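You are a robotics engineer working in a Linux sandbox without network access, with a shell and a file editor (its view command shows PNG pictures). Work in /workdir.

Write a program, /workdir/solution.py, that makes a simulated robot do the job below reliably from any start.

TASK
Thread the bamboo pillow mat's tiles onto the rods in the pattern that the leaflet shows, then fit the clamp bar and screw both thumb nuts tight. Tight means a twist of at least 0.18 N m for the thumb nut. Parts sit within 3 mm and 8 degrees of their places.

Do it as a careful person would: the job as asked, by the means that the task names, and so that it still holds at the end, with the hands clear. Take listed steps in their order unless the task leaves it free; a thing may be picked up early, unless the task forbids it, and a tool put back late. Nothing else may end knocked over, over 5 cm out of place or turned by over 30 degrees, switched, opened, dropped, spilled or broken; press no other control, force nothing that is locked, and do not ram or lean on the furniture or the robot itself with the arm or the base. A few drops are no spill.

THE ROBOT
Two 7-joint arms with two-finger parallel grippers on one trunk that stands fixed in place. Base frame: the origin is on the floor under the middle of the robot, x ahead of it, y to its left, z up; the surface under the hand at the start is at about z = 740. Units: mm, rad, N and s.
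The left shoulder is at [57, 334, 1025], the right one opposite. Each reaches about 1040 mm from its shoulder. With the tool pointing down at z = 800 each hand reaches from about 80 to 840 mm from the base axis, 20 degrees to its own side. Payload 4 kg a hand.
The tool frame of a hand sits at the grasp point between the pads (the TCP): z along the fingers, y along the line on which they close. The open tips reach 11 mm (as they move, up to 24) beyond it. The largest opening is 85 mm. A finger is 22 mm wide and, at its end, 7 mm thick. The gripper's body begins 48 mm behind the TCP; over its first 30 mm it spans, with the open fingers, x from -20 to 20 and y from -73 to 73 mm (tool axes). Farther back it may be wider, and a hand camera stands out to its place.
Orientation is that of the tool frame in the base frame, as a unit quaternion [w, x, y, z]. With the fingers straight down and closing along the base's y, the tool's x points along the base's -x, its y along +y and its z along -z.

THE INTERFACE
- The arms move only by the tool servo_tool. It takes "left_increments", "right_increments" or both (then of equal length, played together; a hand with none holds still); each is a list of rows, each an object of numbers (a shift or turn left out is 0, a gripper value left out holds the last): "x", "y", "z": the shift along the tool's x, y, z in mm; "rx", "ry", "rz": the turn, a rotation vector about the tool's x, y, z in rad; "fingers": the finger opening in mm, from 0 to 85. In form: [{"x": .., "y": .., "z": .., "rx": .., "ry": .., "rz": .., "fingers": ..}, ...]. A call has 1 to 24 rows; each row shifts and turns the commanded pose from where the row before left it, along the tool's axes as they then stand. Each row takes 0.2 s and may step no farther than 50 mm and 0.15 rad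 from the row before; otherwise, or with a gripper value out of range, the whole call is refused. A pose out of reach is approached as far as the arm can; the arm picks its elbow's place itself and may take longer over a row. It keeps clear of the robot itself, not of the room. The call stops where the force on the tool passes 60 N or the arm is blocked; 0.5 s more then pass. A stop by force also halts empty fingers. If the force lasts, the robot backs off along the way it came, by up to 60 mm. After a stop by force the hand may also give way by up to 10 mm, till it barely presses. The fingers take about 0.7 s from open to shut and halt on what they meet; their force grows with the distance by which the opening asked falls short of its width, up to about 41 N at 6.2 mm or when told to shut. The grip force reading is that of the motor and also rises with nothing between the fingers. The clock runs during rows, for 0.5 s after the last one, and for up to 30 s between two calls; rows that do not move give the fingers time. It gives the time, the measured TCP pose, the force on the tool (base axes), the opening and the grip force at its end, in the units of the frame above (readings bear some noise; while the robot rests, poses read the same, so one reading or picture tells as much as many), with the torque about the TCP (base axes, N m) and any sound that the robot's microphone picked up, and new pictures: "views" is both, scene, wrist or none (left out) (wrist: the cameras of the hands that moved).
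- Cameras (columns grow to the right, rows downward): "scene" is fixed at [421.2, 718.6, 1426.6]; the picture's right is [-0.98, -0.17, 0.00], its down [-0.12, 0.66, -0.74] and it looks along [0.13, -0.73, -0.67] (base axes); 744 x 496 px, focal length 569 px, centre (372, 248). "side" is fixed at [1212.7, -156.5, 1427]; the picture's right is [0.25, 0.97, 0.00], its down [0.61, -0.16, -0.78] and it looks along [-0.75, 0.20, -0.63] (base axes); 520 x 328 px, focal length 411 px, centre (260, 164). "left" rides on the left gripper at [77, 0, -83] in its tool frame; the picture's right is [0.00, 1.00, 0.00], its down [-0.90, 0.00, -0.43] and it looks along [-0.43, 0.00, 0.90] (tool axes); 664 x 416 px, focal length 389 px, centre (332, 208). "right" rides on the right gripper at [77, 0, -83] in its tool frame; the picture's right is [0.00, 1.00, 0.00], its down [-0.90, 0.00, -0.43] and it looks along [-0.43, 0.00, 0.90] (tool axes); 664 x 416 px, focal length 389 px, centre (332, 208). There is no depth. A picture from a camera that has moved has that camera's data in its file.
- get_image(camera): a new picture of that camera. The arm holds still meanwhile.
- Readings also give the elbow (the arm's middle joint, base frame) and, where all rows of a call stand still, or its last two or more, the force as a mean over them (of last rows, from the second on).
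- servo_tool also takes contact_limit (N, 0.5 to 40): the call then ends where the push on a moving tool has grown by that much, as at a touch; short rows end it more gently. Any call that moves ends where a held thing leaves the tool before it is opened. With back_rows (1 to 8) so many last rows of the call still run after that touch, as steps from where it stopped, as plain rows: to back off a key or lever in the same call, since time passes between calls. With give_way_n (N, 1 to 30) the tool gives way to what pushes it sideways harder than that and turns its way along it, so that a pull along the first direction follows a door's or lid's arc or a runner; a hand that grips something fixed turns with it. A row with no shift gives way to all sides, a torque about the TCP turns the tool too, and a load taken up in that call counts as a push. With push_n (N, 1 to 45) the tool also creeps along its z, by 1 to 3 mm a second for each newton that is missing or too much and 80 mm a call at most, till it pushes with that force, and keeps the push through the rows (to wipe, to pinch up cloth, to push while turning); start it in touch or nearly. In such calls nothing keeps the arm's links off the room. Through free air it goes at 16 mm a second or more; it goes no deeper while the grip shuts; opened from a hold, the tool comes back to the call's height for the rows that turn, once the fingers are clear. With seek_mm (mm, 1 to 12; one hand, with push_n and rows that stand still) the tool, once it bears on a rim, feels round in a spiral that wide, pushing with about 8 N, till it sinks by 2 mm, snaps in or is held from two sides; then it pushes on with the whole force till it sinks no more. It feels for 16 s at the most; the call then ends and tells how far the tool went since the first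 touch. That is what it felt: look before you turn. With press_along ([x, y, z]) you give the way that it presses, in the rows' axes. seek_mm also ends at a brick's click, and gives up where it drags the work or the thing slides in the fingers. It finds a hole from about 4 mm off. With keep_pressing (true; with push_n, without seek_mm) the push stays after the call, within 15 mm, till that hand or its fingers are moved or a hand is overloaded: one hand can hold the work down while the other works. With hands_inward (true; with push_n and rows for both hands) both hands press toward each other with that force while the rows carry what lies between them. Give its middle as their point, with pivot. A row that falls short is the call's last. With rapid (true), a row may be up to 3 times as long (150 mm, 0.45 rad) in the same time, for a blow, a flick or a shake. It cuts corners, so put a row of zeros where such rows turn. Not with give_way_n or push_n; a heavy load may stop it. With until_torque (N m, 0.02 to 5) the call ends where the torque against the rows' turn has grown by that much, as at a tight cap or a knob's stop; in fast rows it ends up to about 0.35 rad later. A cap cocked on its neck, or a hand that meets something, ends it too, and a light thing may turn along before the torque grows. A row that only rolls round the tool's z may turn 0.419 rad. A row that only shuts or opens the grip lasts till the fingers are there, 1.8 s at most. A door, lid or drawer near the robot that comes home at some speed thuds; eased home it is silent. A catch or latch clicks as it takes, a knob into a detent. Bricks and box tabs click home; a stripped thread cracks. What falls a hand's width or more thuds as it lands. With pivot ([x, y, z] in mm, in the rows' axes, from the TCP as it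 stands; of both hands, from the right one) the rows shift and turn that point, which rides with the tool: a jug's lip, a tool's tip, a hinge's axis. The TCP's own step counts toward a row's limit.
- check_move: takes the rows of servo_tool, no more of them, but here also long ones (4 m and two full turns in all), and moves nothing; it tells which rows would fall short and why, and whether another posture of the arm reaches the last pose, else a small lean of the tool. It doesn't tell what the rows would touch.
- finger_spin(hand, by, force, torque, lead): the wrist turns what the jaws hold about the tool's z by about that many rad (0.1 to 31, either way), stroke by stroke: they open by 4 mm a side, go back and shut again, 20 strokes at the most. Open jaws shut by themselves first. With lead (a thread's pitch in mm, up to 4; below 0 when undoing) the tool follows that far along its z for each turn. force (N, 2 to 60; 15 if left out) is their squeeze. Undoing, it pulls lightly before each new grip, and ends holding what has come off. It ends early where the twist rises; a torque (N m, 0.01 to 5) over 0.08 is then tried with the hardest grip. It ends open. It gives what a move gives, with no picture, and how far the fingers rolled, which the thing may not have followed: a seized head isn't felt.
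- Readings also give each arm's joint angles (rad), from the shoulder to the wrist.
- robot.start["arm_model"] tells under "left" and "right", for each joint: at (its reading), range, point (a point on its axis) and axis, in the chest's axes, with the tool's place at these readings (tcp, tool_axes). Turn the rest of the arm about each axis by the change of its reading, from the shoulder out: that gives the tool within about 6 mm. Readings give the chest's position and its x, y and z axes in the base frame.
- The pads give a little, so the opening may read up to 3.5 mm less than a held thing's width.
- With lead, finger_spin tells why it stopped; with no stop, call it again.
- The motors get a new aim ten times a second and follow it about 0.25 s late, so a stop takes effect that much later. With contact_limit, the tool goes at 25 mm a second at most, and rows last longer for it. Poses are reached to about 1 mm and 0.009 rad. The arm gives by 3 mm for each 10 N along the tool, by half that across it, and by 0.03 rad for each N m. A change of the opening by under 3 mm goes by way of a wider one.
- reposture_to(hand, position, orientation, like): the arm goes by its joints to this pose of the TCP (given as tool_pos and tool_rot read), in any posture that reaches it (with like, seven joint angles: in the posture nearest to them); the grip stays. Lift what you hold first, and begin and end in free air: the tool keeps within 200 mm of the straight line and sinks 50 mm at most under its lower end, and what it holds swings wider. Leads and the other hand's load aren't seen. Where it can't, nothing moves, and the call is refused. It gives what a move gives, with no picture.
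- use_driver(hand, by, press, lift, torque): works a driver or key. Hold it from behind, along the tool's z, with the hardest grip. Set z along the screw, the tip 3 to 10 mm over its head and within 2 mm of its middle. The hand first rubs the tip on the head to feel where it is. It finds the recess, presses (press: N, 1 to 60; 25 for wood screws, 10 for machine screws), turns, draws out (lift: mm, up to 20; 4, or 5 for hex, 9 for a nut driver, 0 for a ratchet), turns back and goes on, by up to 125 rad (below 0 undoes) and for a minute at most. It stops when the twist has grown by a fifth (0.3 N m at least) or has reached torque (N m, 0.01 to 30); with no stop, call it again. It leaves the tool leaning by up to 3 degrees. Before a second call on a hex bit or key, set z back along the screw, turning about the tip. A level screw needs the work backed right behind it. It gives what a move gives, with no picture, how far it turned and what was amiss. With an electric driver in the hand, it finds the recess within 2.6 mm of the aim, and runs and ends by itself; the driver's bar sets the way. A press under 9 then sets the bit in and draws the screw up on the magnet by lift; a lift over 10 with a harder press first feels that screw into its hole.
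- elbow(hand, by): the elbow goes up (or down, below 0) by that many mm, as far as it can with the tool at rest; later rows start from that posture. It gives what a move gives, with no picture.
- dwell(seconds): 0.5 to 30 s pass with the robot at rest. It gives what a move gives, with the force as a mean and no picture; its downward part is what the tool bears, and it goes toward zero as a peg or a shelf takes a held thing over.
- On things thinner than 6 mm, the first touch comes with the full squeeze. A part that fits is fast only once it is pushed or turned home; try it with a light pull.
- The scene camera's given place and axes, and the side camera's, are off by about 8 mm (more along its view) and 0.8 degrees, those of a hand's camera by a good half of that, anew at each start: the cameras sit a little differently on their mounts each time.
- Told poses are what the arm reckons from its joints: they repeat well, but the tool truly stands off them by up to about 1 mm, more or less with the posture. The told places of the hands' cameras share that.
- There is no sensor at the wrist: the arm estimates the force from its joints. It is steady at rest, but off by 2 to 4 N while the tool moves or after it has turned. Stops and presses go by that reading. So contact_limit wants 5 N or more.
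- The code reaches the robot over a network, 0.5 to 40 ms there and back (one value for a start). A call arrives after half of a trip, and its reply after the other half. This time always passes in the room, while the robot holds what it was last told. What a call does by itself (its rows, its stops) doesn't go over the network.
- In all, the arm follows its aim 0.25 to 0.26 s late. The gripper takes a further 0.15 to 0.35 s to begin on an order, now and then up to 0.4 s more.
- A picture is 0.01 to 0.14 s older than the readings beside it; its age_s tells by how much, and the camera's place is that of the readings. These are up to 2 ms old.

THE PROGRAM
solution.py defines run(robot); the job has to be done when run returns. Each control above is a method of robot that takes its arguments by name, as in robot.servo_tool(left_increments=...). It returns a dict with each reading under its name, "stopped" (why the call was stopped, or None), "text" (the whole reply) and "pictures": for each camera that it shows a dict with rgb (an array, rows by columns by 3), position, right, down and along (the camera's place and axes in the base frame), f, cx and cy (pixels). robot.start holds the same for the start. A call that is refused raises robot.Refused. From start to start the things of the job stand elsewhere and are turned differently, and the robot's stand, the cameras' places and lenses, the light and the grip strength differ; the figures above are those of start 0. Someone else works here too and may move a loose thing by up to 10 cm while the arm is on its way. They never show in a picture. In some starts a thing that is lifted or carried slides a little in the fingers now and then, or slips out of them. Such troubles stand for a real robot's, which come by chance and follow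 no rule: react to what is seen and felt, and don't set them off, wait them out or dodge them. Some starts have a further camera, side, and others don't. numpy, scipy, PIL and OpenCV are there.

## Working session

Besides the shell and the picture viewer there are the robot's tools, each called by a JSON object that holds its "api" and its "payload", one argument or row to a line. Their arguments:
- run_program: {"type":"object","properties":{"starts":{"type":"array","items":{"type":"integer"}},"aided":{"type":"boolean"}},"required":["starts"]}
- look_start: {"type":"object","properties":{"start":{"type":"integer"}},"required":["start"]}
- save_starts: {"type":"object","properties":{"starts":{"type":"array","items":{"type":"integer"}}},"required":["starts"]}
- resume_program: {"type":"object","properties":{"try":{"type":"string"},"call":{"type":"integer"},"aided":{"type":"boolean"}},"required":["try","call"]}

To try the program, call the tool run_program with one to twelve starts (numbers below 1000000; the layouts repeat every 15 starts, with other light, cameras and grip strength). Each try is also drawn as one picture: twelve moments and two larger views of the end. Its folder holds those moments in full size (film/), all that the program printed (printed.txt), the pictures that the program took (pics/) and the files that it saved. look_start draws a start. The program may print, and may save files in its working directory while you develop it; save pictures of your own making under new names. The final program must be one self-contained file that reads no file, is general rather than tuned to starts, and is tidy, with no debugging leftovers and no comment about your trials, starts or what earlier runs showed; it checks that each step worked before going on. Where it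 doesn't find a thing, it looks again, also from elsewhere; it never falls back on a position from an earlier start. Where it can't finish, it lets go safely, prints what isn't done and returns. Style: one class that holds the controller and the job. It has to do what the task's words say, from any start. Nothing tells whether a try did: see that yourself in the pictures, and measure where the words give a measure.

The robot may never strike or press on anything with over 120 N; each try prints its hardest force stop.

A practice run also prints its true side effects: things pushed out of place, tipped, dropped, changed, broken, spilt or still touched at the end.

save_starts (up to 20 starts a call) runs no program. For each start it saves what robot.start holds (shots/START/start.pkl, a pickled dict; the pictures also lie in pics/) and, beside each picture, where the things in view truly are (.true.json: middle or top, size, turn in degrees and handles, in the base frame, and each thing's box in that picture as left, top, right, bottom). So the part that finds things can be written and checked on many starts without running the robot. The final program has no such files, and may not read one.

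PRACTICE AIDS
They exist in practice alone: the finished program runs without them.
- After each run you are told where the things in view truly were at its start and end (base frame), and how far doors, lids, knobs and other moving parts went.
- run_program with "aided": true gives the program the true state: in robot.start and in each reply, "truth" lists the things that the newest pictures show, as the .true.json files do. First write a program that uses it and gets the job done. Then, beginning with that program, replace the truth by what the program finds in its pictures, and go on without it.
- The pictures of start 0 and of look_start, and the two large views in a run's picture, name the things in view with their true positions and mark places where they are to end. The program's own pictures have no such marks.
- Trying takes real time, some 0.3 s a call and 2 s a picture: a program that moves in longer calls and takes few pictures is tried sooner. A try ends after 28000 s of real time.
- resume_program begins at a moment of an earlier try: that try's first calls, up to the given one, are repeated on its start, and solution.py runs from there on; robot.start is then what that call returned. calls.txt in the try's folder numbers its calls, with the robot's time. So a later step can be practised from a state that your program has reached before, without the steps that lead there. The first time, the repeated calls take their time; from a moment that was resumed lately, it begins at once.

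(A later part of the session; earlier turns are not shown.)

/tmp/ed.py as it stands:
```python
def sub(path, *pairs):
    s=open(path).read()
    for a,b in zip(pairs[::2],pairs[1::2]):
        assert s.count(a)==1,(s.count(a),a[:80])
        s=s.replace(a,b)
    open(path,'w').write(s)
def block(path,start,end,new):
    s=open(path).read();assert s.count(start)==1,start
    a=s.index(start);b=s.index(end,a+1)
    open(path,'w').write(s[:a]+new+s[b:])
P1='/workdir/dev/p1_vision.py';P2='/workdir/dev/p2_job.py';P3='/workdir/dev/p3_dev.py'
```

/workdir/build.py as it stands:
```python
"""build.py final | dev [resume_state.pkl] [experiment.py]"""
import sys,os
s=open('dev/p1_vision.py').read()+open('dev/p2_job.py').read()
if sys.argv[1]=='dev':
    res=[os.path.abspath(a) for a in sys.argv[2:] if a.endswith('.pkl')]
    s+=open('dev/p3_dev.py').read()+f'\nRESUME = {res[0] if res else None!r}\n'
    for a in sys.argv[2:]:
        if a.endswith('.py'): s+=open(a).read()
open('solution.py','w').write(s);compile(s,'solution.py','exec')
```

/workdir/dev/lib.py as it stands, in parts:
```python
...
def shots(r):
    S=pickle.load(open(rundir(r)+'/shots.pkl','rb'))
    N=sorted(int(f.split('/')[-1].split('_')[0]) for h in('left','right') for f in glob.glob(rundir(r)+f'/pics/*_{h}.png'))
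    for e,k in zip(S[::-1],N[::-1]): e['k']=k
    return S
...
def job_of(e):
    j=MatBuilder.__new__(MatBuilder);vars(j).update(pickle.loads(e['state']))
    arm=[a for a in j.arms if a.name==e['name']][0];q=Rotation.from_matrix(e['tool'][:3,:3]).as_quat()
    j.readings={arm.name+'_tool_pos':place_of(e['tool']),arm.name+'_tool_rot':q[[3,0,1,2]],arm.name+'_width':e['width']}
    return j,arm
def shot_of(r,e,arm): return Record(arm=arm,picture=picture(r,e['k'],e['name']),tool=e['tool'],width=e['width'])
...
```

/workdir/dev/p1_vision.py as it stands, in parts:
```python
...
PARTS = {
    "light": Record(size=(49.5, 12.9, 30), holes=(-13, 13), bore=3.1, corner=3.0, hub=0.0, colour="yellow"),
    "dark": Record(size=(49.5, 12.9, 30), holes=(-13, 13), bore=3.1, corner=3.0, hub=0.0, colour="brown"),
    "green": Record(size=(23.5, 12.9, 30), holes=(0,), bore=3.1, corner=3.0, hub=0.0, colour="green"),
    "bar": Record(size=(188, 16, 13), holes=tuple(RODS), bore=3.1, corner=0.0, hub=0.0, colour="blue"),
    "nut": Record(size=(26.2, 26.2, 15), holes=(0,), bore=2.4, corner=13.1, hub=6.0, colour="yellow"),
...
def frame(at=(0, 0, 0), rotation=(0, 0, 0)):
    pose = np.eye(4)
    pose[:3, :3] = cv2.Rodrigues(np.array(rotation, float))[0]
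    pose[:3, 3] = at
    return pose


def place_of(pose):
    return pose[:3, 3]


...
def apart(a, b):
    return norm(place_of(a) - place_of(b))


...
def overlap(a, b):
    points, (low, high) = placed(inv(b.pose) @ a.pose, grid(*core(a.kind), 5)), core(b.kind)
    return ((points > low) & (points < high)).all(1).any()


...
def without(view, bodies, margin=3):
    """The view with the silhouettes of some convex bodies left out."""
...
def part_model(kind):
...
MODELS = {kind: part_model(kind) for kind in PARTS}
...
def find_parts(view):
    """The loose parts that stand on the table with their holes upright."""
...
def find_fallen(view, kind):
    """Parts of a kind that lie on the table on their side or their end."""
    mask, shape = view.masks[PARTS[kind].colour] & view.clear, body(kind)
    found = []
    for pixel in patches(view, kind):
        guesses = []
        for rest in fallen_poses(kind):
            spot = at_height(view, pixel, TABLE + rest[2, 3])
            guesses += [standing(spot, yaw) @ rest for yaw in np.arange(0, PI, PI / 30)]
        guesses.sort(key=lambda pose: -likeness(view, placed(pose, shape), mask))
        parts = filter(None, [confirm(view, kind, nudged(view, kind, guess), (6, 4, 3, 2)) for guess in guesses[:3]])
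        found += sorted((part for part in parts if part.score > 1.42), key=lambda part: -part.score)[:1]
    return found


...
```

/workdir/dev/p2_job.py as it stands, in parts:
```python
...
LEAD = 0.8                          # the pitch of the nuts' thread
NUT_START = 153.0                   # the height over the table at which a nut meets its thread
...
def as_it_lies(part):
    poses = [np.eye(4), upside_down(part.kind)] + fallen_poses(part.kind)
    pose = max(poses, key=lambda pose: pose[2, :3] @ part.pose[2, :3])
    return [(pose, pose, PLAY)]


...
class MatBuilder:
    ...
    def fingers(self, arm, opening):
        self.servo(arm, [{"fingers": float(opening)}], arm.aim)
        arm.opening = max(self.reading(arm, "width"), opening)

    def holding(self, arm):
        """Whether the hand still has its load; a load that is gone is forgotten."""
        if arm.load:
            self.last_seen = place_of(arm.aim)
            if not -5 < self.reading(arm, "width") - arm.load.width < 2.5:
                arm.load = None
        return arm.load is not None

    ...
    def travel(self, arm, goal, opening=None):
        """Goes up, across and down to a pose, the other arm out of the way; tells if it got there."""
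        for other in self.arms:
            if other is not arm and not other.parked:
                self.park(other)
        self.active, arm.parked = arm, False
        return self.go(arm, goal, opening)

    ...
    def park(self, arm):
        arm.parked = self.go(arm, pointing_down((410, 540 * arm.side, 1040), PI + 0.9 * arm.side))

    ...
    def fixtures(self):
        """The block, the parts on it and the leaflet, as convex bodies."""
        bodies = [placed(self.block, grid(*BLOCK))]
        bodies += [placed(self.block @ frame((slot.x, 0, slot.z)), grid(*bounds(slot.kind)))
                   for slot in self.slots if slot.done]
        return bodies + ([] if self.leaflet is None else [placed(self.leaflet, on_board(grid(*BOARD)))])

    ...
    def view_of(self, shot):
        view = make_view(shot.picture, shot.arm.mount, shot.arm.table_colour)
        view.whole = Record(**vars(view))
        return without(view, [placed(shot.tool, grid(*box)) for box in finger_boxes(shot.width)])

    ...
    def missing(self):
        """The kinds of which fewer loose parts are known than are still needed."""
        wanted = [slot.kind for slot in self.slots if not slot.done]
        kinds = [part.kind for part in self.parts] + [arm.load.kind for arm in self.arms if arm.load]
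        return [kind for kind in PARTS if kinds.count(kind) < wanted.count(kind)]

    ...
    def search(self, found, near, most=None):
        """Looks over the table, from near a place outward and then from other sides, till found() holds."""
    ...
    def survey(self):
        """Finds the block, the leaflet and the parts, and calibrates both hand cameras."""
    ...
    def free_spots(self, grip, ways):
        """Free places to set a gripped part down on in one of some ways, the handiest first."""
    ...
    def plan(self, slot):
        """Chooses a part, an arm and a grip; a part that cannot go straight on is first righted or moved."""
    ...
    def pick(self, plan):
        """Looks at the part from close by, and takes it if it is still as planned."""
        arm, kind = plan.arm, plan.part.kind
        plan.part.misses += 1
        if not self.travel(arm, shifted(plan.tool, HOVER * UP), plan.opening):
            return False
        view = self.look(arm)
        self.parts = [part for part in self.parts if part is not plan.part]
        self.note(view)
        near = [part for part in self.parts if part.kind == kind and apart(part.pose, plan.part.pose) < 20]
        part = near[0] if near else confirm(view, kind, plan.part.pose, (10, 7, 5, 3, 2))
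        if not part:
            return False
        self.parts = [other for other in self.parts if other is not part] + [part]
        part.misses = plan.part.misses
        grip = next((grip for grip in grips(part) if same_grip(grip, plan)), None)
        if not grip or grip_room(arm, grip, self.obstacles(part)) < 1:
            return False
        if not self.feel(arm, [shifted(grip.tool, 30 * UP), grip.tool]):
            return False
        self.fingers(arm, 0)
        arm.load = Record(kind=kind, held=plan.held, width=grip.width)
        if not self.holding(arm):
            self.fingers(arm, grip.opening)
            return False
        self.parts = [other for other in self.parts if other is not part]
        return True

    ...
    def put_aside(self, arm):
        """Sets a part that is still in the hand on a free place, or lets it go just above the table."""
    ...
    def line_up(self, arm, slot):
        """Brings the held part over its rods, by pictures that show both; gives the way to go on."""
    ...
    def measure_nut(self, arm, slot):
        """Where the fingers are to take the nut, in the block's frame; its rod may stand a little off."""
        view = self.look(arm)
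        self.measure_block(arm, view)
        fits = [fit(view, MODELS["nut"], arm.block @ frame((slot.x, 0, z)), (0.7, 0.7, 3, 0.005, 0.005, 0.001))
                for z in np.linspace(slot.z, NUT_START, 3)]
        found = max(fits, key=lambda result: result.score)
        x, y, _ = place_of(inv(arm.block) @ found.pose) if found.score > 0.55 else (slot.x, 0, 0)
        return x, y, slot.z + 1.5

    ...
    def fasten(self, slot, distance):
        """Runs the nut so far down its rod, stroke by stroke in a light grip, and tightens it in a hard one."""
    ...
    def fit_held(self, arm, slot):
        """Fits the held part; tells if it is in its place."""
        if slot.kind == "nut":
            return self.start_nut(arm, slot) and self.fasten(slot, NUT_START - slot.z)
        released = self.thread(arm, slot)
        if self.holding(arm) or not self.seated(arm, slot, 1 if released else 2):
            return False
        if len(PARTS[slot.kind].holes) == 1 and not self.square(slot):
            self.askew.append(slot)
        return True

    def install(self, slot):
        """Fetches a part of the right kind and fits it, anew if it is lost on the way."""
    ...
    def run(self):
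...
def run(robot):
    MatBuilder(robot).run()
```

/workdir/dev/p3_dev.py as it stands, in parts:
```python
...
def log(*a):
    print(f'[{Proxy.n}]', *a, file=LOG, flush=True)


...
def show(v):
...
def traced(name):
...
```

View /workdir/v/a.png

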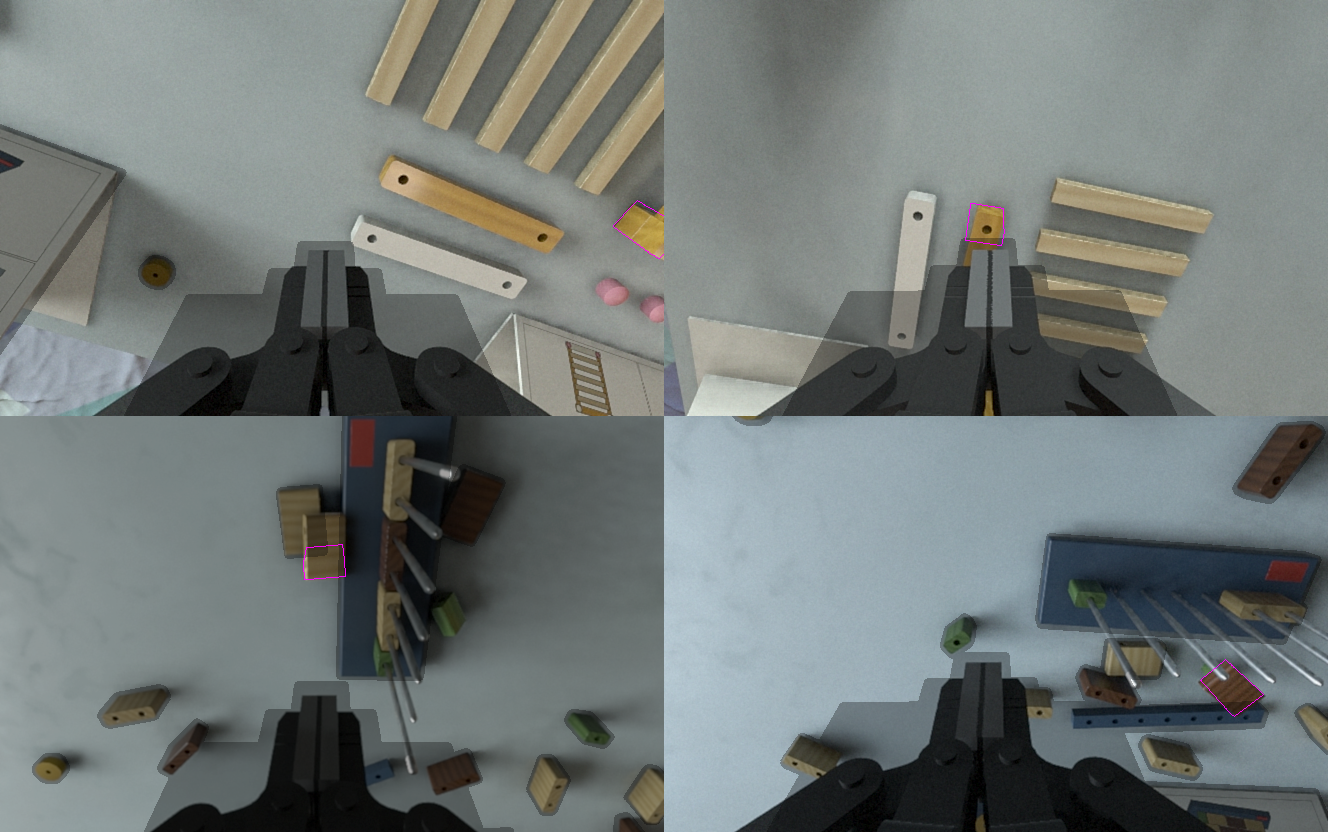

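```bash
cd /workdir; cat > /tmp/e2.py <<'EOF'
exec(open('/tmp/ed.py').read())
sub(P1,"found += sorted((part for part in parts if part.score > 1.42), key=lambda part: -part.score)[:1]",
       "found += sorted((part for part in parts if part.score > 1.5), key=lambda part: -part.score)[:1]")
sub(P2,"return x, y, slot.z + 1.5","return x, y, slot.z + 0.5",
       "self.fasten(slot, NUT_START - slot.z)","self.fasten(slot, NUT_START - slot.z + LEAD)",
       "near = [part for part in self.parts if part.kind == kind and apart(part.pose, plan.part.pose) < 20]",
       "near = [part for part in self.parts\n                if part.kind == kind and (apart(part.pose, plan.part.pose) < 20 or overlap(part, plan.part))]")
EOF
python3 /tmp/e2.py
cat > /tmp/v11.py <<'EOF'
exec(open('/workdir/dev/lib.py').read())
for R in ('020_start30','020_start31','020_start35','020_start38','020_start42'):
    S=shots(R)
    e=[e for e in S if e['tag']=='pick'][0];j,_=job_of(e)
    V=[j.view_of(shot_of(R,x,[a for a in j.arms if a.name==x['name']][0])) for x in S if x['n']<e['n']]
    for h in (12,12.5,13,13.5):
        PARTS['bar'].size=(188,16,h);MODELS['bar']=part_model('bar')
        P=[p for v in V for p in find_parts(without(v,j.fixtures())) if p.kind=='bar']
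        print(R,h,len(P),np.round(np.mean([p.score for p in P]),3),np.std([place_of(p.pose) for p in P],0).round(2))
EOF
python3 /tmp/v11.py; cat dev/p3_dev.py
```

```text
020_start30 12 2 1.921 [0.3 0.2 0. ]
020_start30 12.5 2 1.919 [0.3 0.1 0. ]
020_start30 13 2 1.917 [0.3 0.1 0. ]
020_start30 13.5 2 1.91 [0.3 0.1 0.1]
020_start31 12 2 1.928 [0.3 0.6 0.1]
020_start31 12.5 2 1.923 [0.3 0.5 0.1]
020_start31 13 2 1.914 [0.3 0.5 0.2]
020_start31 13.5 2 1.907 [0.3 0.5 0.2]
020_start35 12 5 1.755 [0.2 0.7 0.1]
020_start35 12.5 5 1.768 [0.2 0.7 0.1]
020_start35 13 5 1.779 [0.3 0.6 0.1]
020_start35 13.5 5 1.78 [0.4 0.6 0. ]
020_start38 12 2 1.908 [0.1 0.1 0. ]
020_start38 12.5 2 1.894 [0.2 0.1 0. ]
020_start38 13 2 1.881 [0.2 0.  0. ]
020_start38 13.5 2 1.881 [0.3 0.  0. ]
020_start42 12 4 1.86 [0.5 0.3 0.1]
020_start42 12.5 4 1.851 [0.5 0.3 0.1]
020_start42 13 4 1.844 [0.4 0.3 0.1]
020_start42 13.5 4 1.837 [0.4 0.3 0.1]


# ================================================================ development only
import pickle, time, traceback, os
np.set_printoptions(suppress=True, precision=1, linewidth=200)
LOG = open('log.txt', 'w')
SHOTS = []
VERBOSE = [False]
LIMIT = 9000


def log(*a):
    print(f'[{Proxy.n}]', *a, file=LOG, flush=True)


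class Proxy:
    n = 0

    def __init__(self, robot):
        self.r, self.start, self.Refused = robot, robot.start, robot.Refused

    def __getattr__(self, name):
        def call(**kw):
            Proxy.n += 1
            out = getattr(self.r, name)(**kw)
            if out.get('stopped'):
                log('   STOPPED', out['stopped'].replace('stopped in ', '').split(';')[0][:90])
            extra = {k: v for k, v in out.items() if k not in ('t', 'text', 'pictures', 'stopped', 'truth') and not k.startswith(('left_', 'right_', 'chest', 'taken', 'stop')) and 'joints allow' not in k}
            if extra:
                log('   extra', name, extra)
            return out
        return call


def show(v):
    if isinstance(v, np.ndarray) and v.shape == (4, 4):
        return f'<{v[0,3]:.1f} {v[1,3]:.1f} {v[2,3]:.1f} y{np.degrees(yaw_of(v)):.1f}>'
    if isinstance(v, Record):
        if hasattr(v, 'shoulder'): return v.name[0].upper()
        if hasattr(v, 'done'): return v.kind + ':' + v.name
        if hasattr(v, 'rgb') or hasattr(v, 'picture'): return 'pic'
        return '{' + ' '.join(f'{k}={show(x)}' for k, x in vars(v).items() if k not in ('matches', 'held', 'home')) + '}'
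    if isinstance(v, (float, np.floating)): return f'{v:.2f}'
    if callable(v): return 'f'
    if isinstance(v, list): return str([show(x) for x in v])
    return str(v)


_fit = fit
LAST = []


def fit(*a, **k):
    LAST.append(_fit(*a, **k))
    del LAST[:-80]
    return LAST[-1]


class Dev(MatBuilder):
    def state(self):
        return {k: v for k, v in vars(self).items() if k not in ('robot', 'readings')}

    def shoot(self, arm):
        shot = super().shoot(arm)
        SHOTS.append(dict(n=Proxy.n, tag=[f.name for f in traceback.extract_stack()[-6:-1] if f.name not in ('wrapped', 'look')][-1], name=arm.name, tool=shot.tool, width=shot.width, state=pickle.dumps(self.state())))
        return shot

    def servo(self, arm, rows, aim, **options):
        t = time.time()
        ok = super().servo(arm, rows, aim, **options)
        m = self.measured(arm)
        e, r = place_of(m) - place_of(aim), rotation_of(m @ inv(aim))
        q = self.reading(arm, 'joint angles')
        if (not ok and not self.readings['stopped']) or (ok and norm(e) > 3) or min(q[1], q[5]) < 0:
            log('   off', arm.name, ok, show(m), e, 1000 * r, q)
        if VERBOSE[0] and (arm.load or len(rows) == 1):
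            log('    .', len(rows), list(options), show(m), 'e', e, 'F', self.reading(arm, 'contact_force'), 'Tz', self.reading(arm, 'wrist_torque')[2], 'w', self.reading(arm, 'width'), 'g', self.reading(arm, 'grip_force'), 'q7', q[6], 't', self.readings['t'], f'real {time.time() - t:.0f}')
        if time.time() - T0 > LIMIT:
            raise SystemError('real time is up')
        return ok

    def start_nut(self, arm, slot):
        VERBOSE[0] = True
        ok = super().start_nut(arm, slot)
        log('  start_nut ->', ok)
        return ok

    def load_height(self, arm):
        h = super().load_height(arm)
        if arm.load.kind == 'nut':
            log('   nut height', round(h, 1))
        return h

    def measure_nut(self, arm, slot):
        at = super().measure_nut(arm, slot)
        f = max(LAST[-3:], key=lambda f: f.score)
        log('  NUT', place_of(inv(arm.block) @ f.pose) if f.score > 0.55 else None, round(f.score, 2), 'real', round(time.time() - T0))
        return at

    def calibrate_cameras(self, shots):
        seen = super().calibrate_cameras(shots)
        log('calib', len(shots), ''.join(n[0] for n in seen), *[f'{place_of(a.mount)}{1000 * rotation_of(a.mount)}' for a in self.arms])
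        return seen

    def measure_load(self, arm, view):
        before = arm.load.held
        LAST.clear()
        ok = super().measure_load(arm, view)
        d = inv(before) @ arm.load.held
        log('  load', ok, 'score', f'{LAST[0].score:.2f} {max(f.score for f in LAST):.2f}', 'moved', place_of(d), (1000 * rotation_of(d)).round(), 'y', round(arm.load.held[1, 3], 1), 'w', self.reading(arm, 'width'))
        return ok

    def measure_block(self, arm, view):
        before = arm.block
        ok = super().measure_block(arm, view)
        log('  block', ok, round(LAST[-1].score, 2), len(LAST[-1].matches.points), 'moved', place_of(inv(before) @ arm.block), show(arm.block))
        return ok

    def feel(self, arm, poses, *a, **k):
        ok = super().feel(arm, poses, *a, **k)
        if not ok:
            log('   touch', show(arm.aim), 'goal', show(poses[-1]), 'F', self.reading(arm, 'contact_force'), 'w', self.reading(arm, 'width'))
        return ok

    def install(self, slot):
        if not slot.done:
            pickle.dump(self.state(), open(f'state{Proxy.n}.pkl', 'wb'))
            VERBOSE[0] = False
            log('== install', show(slot), 't', self.readings['t'], 'real', round(time.time() - T0))
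            super().install(slot)

    def survey(self):
        if self.block is None:
            super().survey()
            log('block', show(self.block), 'leaflet', show(self.leaflet))
            log('parts', len(self.parts), *[f'{p.kind}{show(p.pose)}{p.score:.1f}' for p in sorted(self.parts, key=lambda p: p.kind)])


def traced(name):
    def wrapped(self, *a, **k):
        t = time.process_time()
        out = getattr(MatBuilder, name)(self, *a, **k)
        t = time.process_time() - t
        if name not in QUIET or not out or QUIET[name]:
            log(' ', name, *([] if name in ('pick', 'plan') else map(show, a)), '->', show(out), f'cpu {t:.0f}' if t > 3 else '')
        return out
    return wrapped


QUIET = dict(pick=0, seated=0, line_up=0, go=0)
for _name in ('plan', 'pick', 'seated', 'line_up', 'set_down', 'search', 'find_block', 'go', 'fasten', 'tighten', 'release_twist', 'unwind', 'drag', 'strays', 'longest_stroke'):
    if hasattr(MatBuilder, _name):
        setattr(Dev, _name, traced(_name))


def run(robot):
    global T0
    T0 = time.time()
    try:
        if RESUME:
            job = Dev.__new__(Dev)
            job.robot, job.readings = Proxy(robot), robot.start
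            vars(job).update(pickle.load(open(RESUME, 'rb')))
            Proxy.n = int(RESUME.split('state')[-1][:-4])
        else:
            job = Dev(Proxy(robot))
        globals().get('experiment', Dev.run)(job)
        log('END', [s.name for s in job.slots if not s.done], 't', job.readings['t'], 'real', round(time.time() - T0))
    except Exception:
        log(traceback.format_exc())
        print('CRASH')
    pickle.dump(SHOTS, open('shots.pkl', 'wb'))
```

```bash
cd /workdir
cat > dev/e9.py <<'EOF'


START = int(os.getcwd().split('start')[-1]) if 'start' in os.getcwd() else 0
RNG = np.random.default_rng(START)
TEST = 150 <= START < 200
LIMIT = 1500 if TEST else 9000
for _name in ('measure_turn', 'square'):
    setattr(Dev, _name, traced(_name))


class BarDropper(Dev):
    drop = True

    def fit_held(self, arm, slot):
        if self.drop:
            self.drop = False
            part = Record(kind='bar', pose=arm.aim @ arm.load.held)
            grip = Record(arm=arm, part=part, **vars(arm.load))
            spots = list(islice(self.free_spots(grip, as_it_lies(part)), 40))
            spot = spots[RNG.integers(len(spots))]
            pose = spot.pose @ frame((0, 0, 60), RNG.choice([-1, 1]) * 0.85 * X)
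            self.travel(arm, pose @ inv(arm.load.held))
            self.fingers(arm, 40)
            self.holding(arm)
            log('  DROP x ->', show(pose))
            return False
        way = self.line_up(arm, slot)
        log('  LINED x ->', bool(way), arm.load and place_of(arm.load.held))
        self.put_aside(arm)
        return bool(way)


def experiment(job):
    log('start', START)
    if TEST:
        job.__class__ = BarDropper
        job.survey()
        job.search(lambda: job.leaflet is not None and not job.missing(), place_of(job.block))
        for _ in range(3):
            job.drop = True
            try:
                job.install(job.slots[-3])
            except RuntimeError as e:
                log('FAILED', e)
                break
        job.park(job.active)
    else:
        job.run()
EOF
python3 build.py dev dev/e9.py
```

```text
(no output)
```

{"api": "run_program", "payload": {
  "starts": [151,153,158,159,162,171]
}}

```text
start 151: the program ran to its end; ended at 424 s after 169 calls; force stops 0; side effects: none; picture: runs/022_start151/film.png
truly, at the start (base frame, mm): threading block middle [541.0, -38.0, 820.0], turned -88.0 degrees; bamboo tile middle [440.0, -13.0, 755.0], turned 114.0 degrees; bamboo tile middle [492.0, -384.0, 755.0], turned -171.0 degrees; bamboo tile middle [607.0, 137.0, 755.0], turned 17.0 degrees; half tile middle [724.0, -141.0, 755.0], turned -66.0 degrees; bamboo tile middle [621.0, -76.0, 755.0], turned -69.0 degrees; bamboo tile middle [525.0, 191.0, 755.0], turned -157.0 degrees; bamboo tile middle [497.0, -193.0, 755.0], turned -80.0 degrees; half tile middle [639.0, 58.0, 755.0], turned -126.0 degrees; bamboo tile middle [767.0, 296.0, 755.0], turned -117.0 degrees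; bamboo tile middle [414.0, -262.0, 755.0], turned 148.0 degrees; bamboo tile middle [443.0, -155.0, 755.0], turned -37.0 degrees; half tile middle [794.0, -338.0, 755.0], turned 114.0 degrees; bamboo tile middle [489.0, 133.0, 755.0], turned 175.0 degrees; bamboo tile middle [685.0, 150.0, 755.0], turned 73.0 degrees; bamboo tile middle [337.0, 129.0, 755.0], turned -170.0 degrees
truly, at the end (base frame, mm): threading block middle [541.0, -38.0, 820.0], turned -88.0 degrees; bamboo tile middle [440.0, -13.0, 755.0], turned 114.0 degrees; bamboo tile middle [492.0, -384.0, 755.0], turned -171.0 degrees; bamboo tile middle [607.0, 137.0, 755.0], turned 17.0 degrees; half tile middle [724.0, -141.0, 755.0], turned -66.0 degrees; bamboo tile middle [621.0, -76.0, 755.0], turned -69.0 degrees; bamboo tile middle [596.0, 165.0, 755.0], turned -124.0 degrees; bamboo tile middle [497.0, -193.0, 755.0], turned -80.0 degrees; half tile middle [639.0, 58.0, 755.0], turned -126.0 degrees; bamboo tile middle [767.0, 296.0, 755.0], turned -117.0 degrees; bamboo tile middle [577.0, -287.0, 755.0], turned 117.0 degrees; bamboo tile middle [443.0, -155.0, 755.0], turned -37.0 degrees; half tile middle [794.0, -338.0, 755.0], turned 114.0 degrees; bamboo tile middle [489.0, 133.0, 755.0], turned 175.0 degrees; bamboo tile middle [685.0, 150.0, 755.0], turned 73.0 degrees; bamboo tile middle [337.0, 129.0, 755.0], turned -170.0 degrees

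start 153: the program ran to its end; ended at 353 s after 141 calls; force stops 0; side effects: none; picture: runs/022_start153/film.png
truly, at the start (base frame, mm): threading block middle [589.0, -62.0, 820.0], turned -171.0 degrees; bamboo tile middle [721.0, -336.0, 755.0], turned 17.0 degrees; bamboo tile middle [835.0, -266.0, 755.0], turned 42.0 degrees; bamboo tile middle [646.0, 133.0, 755.0], turned -177.0 degrees; half tile middle [669.0, 87.0, 755.0], turned -127.0 degrees; bamboo tile middle [798.0, 121.0, 755.0], turned -65.0 degrees; bamboo tile middle [559.0, 42.0, 755.0], turned 99.0 degrees; bamboo tile middle [614.0, -172.0, 755.0], turned -66.0 degrees; half tile middle [706.0, 164.0, 755.0], turned 86.0 degrees; bamboo tile middle [541.0, 253.0, 755.0], turned 166.0 degrees; bamboo tile middle [692.0, -212.0, 755.0], turned -113.0 degrees; bamboo tile middle [768.0, -216.0, 755.0], turned -42.0 degrees; half tile middle [542.0, -221.0, 755.0], turned -69.0 degrees; bamboo tile middle [477.0, 72.0, 755.0], turned -27.0 degrees; bamboo tile middle [500.0, -172.0, 755.0], turned 85.0 degrees; bamboo tile middle [866.0, 281.0, 755.0], turned -32.0 degrees
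truly, at the end (base frame, mm): threading block middle [589.0, -62.0, 820.0], turned -171.0 degrees; bamboo tile middle [721.0, -336.0, 755.0], turned 17.0 degrees; bamboo tile middle [835.0, -266.0, 755.0], turned 42.0 degrees; bamboo tile middle [646.0, 133.0, 755.0], turned -177.0 degrees; half tile middle [669.0, 87.0, 755.0], turned -127.0 degrees; bamboo tile middle [798.0, 121.0, 755.0], turned -65.0 degrees; bamboo tile middle [559.0, 42.0, 755.0], turned 99.0 degrees; bamboo tile middle [614.0, -172.0, 755.0], turned -66.0 degrees; half tile middle [706.0, 164.0, 755.0], turned 86.0 degrees; bamboo tile middle [541.0, 253.0, 755.0], turned 166.0 degrees; bamboo tile middle [692.0, -212.0, 755.0], turned -113.0 degrees; bamboo tile middle [768.0, -216.0, 755.0], turned -42.0 degrees; half tile middle [542.0, -221.0, 755.0], turned -69.0 degrees; bamboo tile middle [477.0, 72.0, 755.0], turned -27.0 degrees; bamboo tile middle [500.0, -172.0, 755.0], turned 85.0 degrees; bamboo tile middle [866.0, 281.0, 755.0], turned -32.0 degrees

start 158: the program ran to its end; ended at 390 s after 149 calls; force stops 0; side effects: none; picture: runs/022_start158/film.png
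truly, at the start (base frame, mm): threading block middle [581.0, 17.0, 820.0], turned -87.0 degrees; bamboo tile middle [508.0, -191.0, 755.0], turned 22.0 degrees; bamboo tile middle [662.0, -133.0, 755.0], turned 74.0 degrees; bamboo tile middle [494.0, 271.0, 755.0], turned -57.0 degrees; half tile middle [694.0, -7.0, 755.0], turned 18.0 degrees; bamboo tile middle [493.0, 104.0, 755.0], turned -40.0 degrees; bamboo tile middle [407.0, 96.0, 755.0], turned -88.0 degrees; bamboo tile middle [779.0, -253.0, 755.0], turned -159.0 degrees; half tile middle [608.0, 253.0, 755.0], turned -92.0 degrees; bamboo tile middle [671.0, 128.0, 755.0], turned -40.0 degrees; bamboo tile middle [477.0, -405.0, 755.0], turned 115.0 degrees; bamboo tile middle [524.0, -271.0, 755.0], turned -170.0 degrees; half tile middle [509.0, -58.0, 755.0], turned 99.0 degrees; bamboo tile middle [349.0, 63.0, 755.0], turned -127.0 degrees; bamboo tile middle [362.0, -36.0, 755.0], turned 22.0 degrees; bamboo tile middle [418.0, 10.0, 755.0], turned -5.0 degrees
truly, at the end (base frame, mm): threading block middle [581.0, 17.0, 820.0], turned -87.0 degrees; bamboo tile middle [508.0, -191.0, 755.0], turned 22.0 degrees; bamboo tile middle [662.0, -133.0, 755.0], turned 74.0 degrees; bamboo tile middle [494.0, 271.0, 755.0], turned -57.0 degrees; half tile middle [694.0, -7.0, 755.0], turned 18.0 degrees; bamboo tile middle [493.0, 104.0, 755.0], turned -40.0 degrees; bamboo tile middle [407.0, 96.0, 755.0], turned -88.0 degrees; bamboo tile middle [779.0, -253.0, 755.0], turned -159.0 degrees; half tile middle [608.0, 253.0, 755.0], turned -92.0 degrees; bamboo tile middle [671.0, 128.0, 755.0], turned -40.0 degrees; bamboo tile middle [477.0, -405.0, 755.0], turned 115.0 degrees; bamboo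 tile middle [524.0, -271.0, 755.0], turned -170.0 degrees; half tile middle [515.0, 14.0, 755.0], turned 18.0 degrees; bamboo tile middle [349.0, 63.0, 755.0], turned -127.0 degrees; bamboo tile middle [348.0, -16.0, 755.0], turned 31.0 degrees; bamboo tile middle [418.0, 10.0, 755.0], turned -5.0 degrees

start 159: the program ran to its end; ended at 705 s after 367 calls; force stops 0; side effects: bm bar on the floor; picture: runs/022_start159/film.png
truly, at the start (base frame, mm): threading block middle [643.0, 7.0, 820.0], turned -93.0 degrees; bamboo tile middle [505.0, 37.0, 755.0], turned 163.0 degrees; bamboo tile middle [824.0, -174.0, 755.0], turned -109.0 degrees; bamboo tile middle [528.0, 195.0, 755.0], turned -164.0 degrees; half tile middle [569.0, -117.0, 755.0], turned 85.0 degrees; bamboo tile middle [930.0, 287.0, 755.0], turned 117.0 degrees; bamboo tile middle [633.0, 242.0, 755.0], turned 150.0 degrees; bamboo tile middle [674.0, -182.0, 755.0], turned 177.0 degrees; half tile middle [430.0, 13.0, 755.0], turned 18.0 degrees; bamboo tile middle [643.0, 333.0, 755.0], turned -31.0 degrees; bamboo tile middle [423.0, -149.0, 755.0], turned 55.0 degrees; bamboo tile middle [832.0, -70.0, 755.0], turned 142.0 degrees; half tile middle [689.0, -355.0, 755.0], turned 27.0 degrees; bamboo tile middle [796.0, 60.0, 755.0], turned -141.0 degrees; bamboo tile middle [502.0, -41.0, 755.0], turned 166.0 degrees; bamboo tile middle [791.0, 187.0, 755.0], turned -106.0 degrees
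truly, at the end (base frame, mm): threading block middle [643.0, 7.0, 820.0], turned -93.0 degrees; bamboo tile middle [505.0, 37.0, 755.0], turned 163.0 degrees; bamboo tile middle [824.0, -174.0, 755.0], turned -109.0 degrees; bamboo tile middle [528.0, 195.0, 755.0], turned -164.0 degrees; half tile middle [569.0, -117.0, 755.0], turned 85.0 degrees; bamboo tile middle [930.0, 287.0, 755.0], turned 117.0 degrees; bamboo tile middle [633.0, 242.0, 755.0], turned 150.0 degrees; bamboo tile middle [674.0, -182.0, 755.0], turned 177.0 degrees; half tile middle [430.0, 13.0, 755.0], turned 18.0 degrees; bamboo tile middle [643.0, 333.0, 755.0], turned -31.0 degrees; bamboo tile middle [423.0, -149.0, 755.0], turned 55.0 degrees; bamboo tile middle [832.0, -70.0, 755.0], turned 142.0 degrees; half tile middle [689.0, -355.0, 755.0], turned 27.0 degrees; bamboo tile middle [796.0, 60.0, 755.0], turned -141.0 degrees; bamboo tile middle [502.0, -41.0, 755.0], turned 166.0 degrees; bamboo tile middle [791.0, 187.0, 755.0], turned -106.0 degrees

start 162: the program ran to its end; ended at 752 s after 345 calls; force stops 0; side effects: bm bar on the floor; picture: runs/022_start162/film.png
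truly, at the start (base frame, mm): threading block middle [681.0, 36.0, 820.0], turned -91.0 degrees; bamboo tile middle [876.0, -144.0, 755.0], turned -160.0 degrees; bamboo tile middle [503.0, -261.0, 755.0], turned 134.0 degrees; bamboo tile middle [661.0, 369.0, 755.0], turned 150.0 degrees; half tile middle [555.0, -150.0, 755.0], turned -165.0 degrees; bamboo tile middle [562.0, 67.0, 755.0], turned 73.0 degrees; bamboo tile middle [762.0, 327.0, 755.0], turned -65.0 degrees; bamboo tile middle [604.0, -200.0, 755.0], turned 47.0 degrees; half tile middle [761.0, 228.0, 755.0], turned -168.0 degrees; bamboo tile middle [498.0, 106.0, 755.0], turned -5.0 degrees; bamboo tile middle [581.0, -24.0, 755.0], turned -171.0 degrees; bamboo tile middle [876.0, 60.0, 755.0], turned -18.0 degrees; half tile middle [751.0, -103.0, 755.0], turned -11.0 degrees; bamboo tile middle [557.0, 226.0, 755.0], turned 164.0 degrees; bamboo tile middle [570.0, -89.0, 755.0], turned -110.0 degrees; bamboo tile middle [447.0, 295.0, 755.0], turned -18.0 degrees
truly, at the end (base frame, mm): threading block middle [681.0, 36.0, 820.0], turned -91.0 degrees; bamboo tile middle [876.0, -144.0, 755.0], turned -160.0 degrees; bamboo tile middle [503.0, -261.0, 755.0], turned 134.0 degrees; bamboo tile middle [661.0, 369.0, 755.0], turned 150.0 degrees; half tile middle [555.0, -150.0, 755.0], turned -165.0 degrees; bamboo tile middle [562.0, 67.0, 755.0], turned 73.0 degrees; bamboo tile middle [762.0, 327.0, 755.0], turned -65.0 degrees; bamboo tile middle [604.0, -200.0, 755.0], turned 47.0 degrees; half tile middle [761.0, 228.0, 755.0], turned -168.0 degrees; bamboo tile middle [498.0, 106.0, 755.0], turned -5.0 degrees; bamboo tile middle [581.0, -24.0, 755.0], turned -171.0 degrees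; bamboo tile middle [876.0, 60.0, 755.0], turned -18.0 degrees; half tile middle [751.0, -103.0, 755.0], turned -11.0 degrees; bamboo tile middle [557.0, 226.0, 755.0], turned 164.0 degrees; bamboo tile middle [570.0, -89.0, 755.0], turned -110.0 degrees; bamboo tile middle [447.0, 295.0, 755.0], turned -18.0 degrees

start 171: the program ran to its end; ended at 354 s after 139 calls; force stops 0; side effects: none; picture: runs/022_start171/film.png
truly, at the start (base frame, mm): threading block middle [726.0, 104.0, 820.0], turned 163.0 degrees; bamboo tile middle [584.0, -177.0, 755.0], turned -137.0 degrees; bamboo tile middle [596.0, 3.0, 755.0], turned 10.0 degrees; bamboo tile middle [832.0, 297.0, 755.0], turned 34.0 degrees; half tile middle [608.0, -93.0, 755.0], turned -67.0 degrees; bamboo tile middle [680.0, 229.0, 755.0], turned 142.0 degrees; bamboo tile middle [761.0, 251.0, 755.0], turned -171.0 degrees; bamboo tile middle [702.0, -140.0, 755.0], turned -7.0 degrees; half tile middle [563.0, 388.0, 755.0], turned 25.0 degrees; bamboo tile middle [460.0, 309.0, 755.0], turned 99.0 degrees; bamboo tile middle [795.0, -74.0, 755.0], turned 90.0 degrees; bamboo tile middle [706.0, -2.0, 755.0], turned 175.0 degrees; half tile middle [498.0, -103.0, 755.0], turned -8.0 degrees; bamboo tile middle [531.0, -46.0, 755.0], turned -3.0 degrees; bamboo tile middle [722.0, -82.0, 755.0], turned -71.0 degrees; bamboo tile middle [497.0, 222.0, 755.0], turned -158.0 degrees
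truly, at the end (base frame, mm): threading block middle [726.0, 104.0, 820.0], turned 163.0 degrees; bamboo tile middle [584.0, -177.0, 755.0], turned -137.0 degrees; bamboo tile middle [596.0, 3.0, 755.0], turned 10.0 degrees; bamboo tile middle [832.0, 297.0, 755.0], turned 34.0 degrees; half tile middle [608.0, -93.0, 755.0], turned -67.0 degrees; bamboo tile middle [680.0, 229.0, 755.0], turned 142.0 degrees; bamboo tile middle [761.0, 251.0, 755.0], turned -171.0 degrees; bamboo tile middle [702.0, -140.0, 755.0], turned -7.0 degrees; half tile middle [563.0, 388.0, 755.0], turned 25.0 degrees; bamboo tile middle [460.0, 309.0, 755.0], turned 99.0 degrees; bamboo tile middle [795.0, -74.0, 755.0], turned 90.0 degrees; bamboo tile middle [706.0, -2.0, 755.0], turned 175.0 degrees; half tile middle [498.0, -103.0, 755.0], turned -8.0 degrees; bamboo tile middle [531.0, -46.0, 755.0], turned -3.0 degrees; bamboo tile middle [722.0, -82.0, 755.0], turned -71.0 degrees; bamboo tile middle [497.0, 222.0, 755.0], turned -158.0 degrees
```

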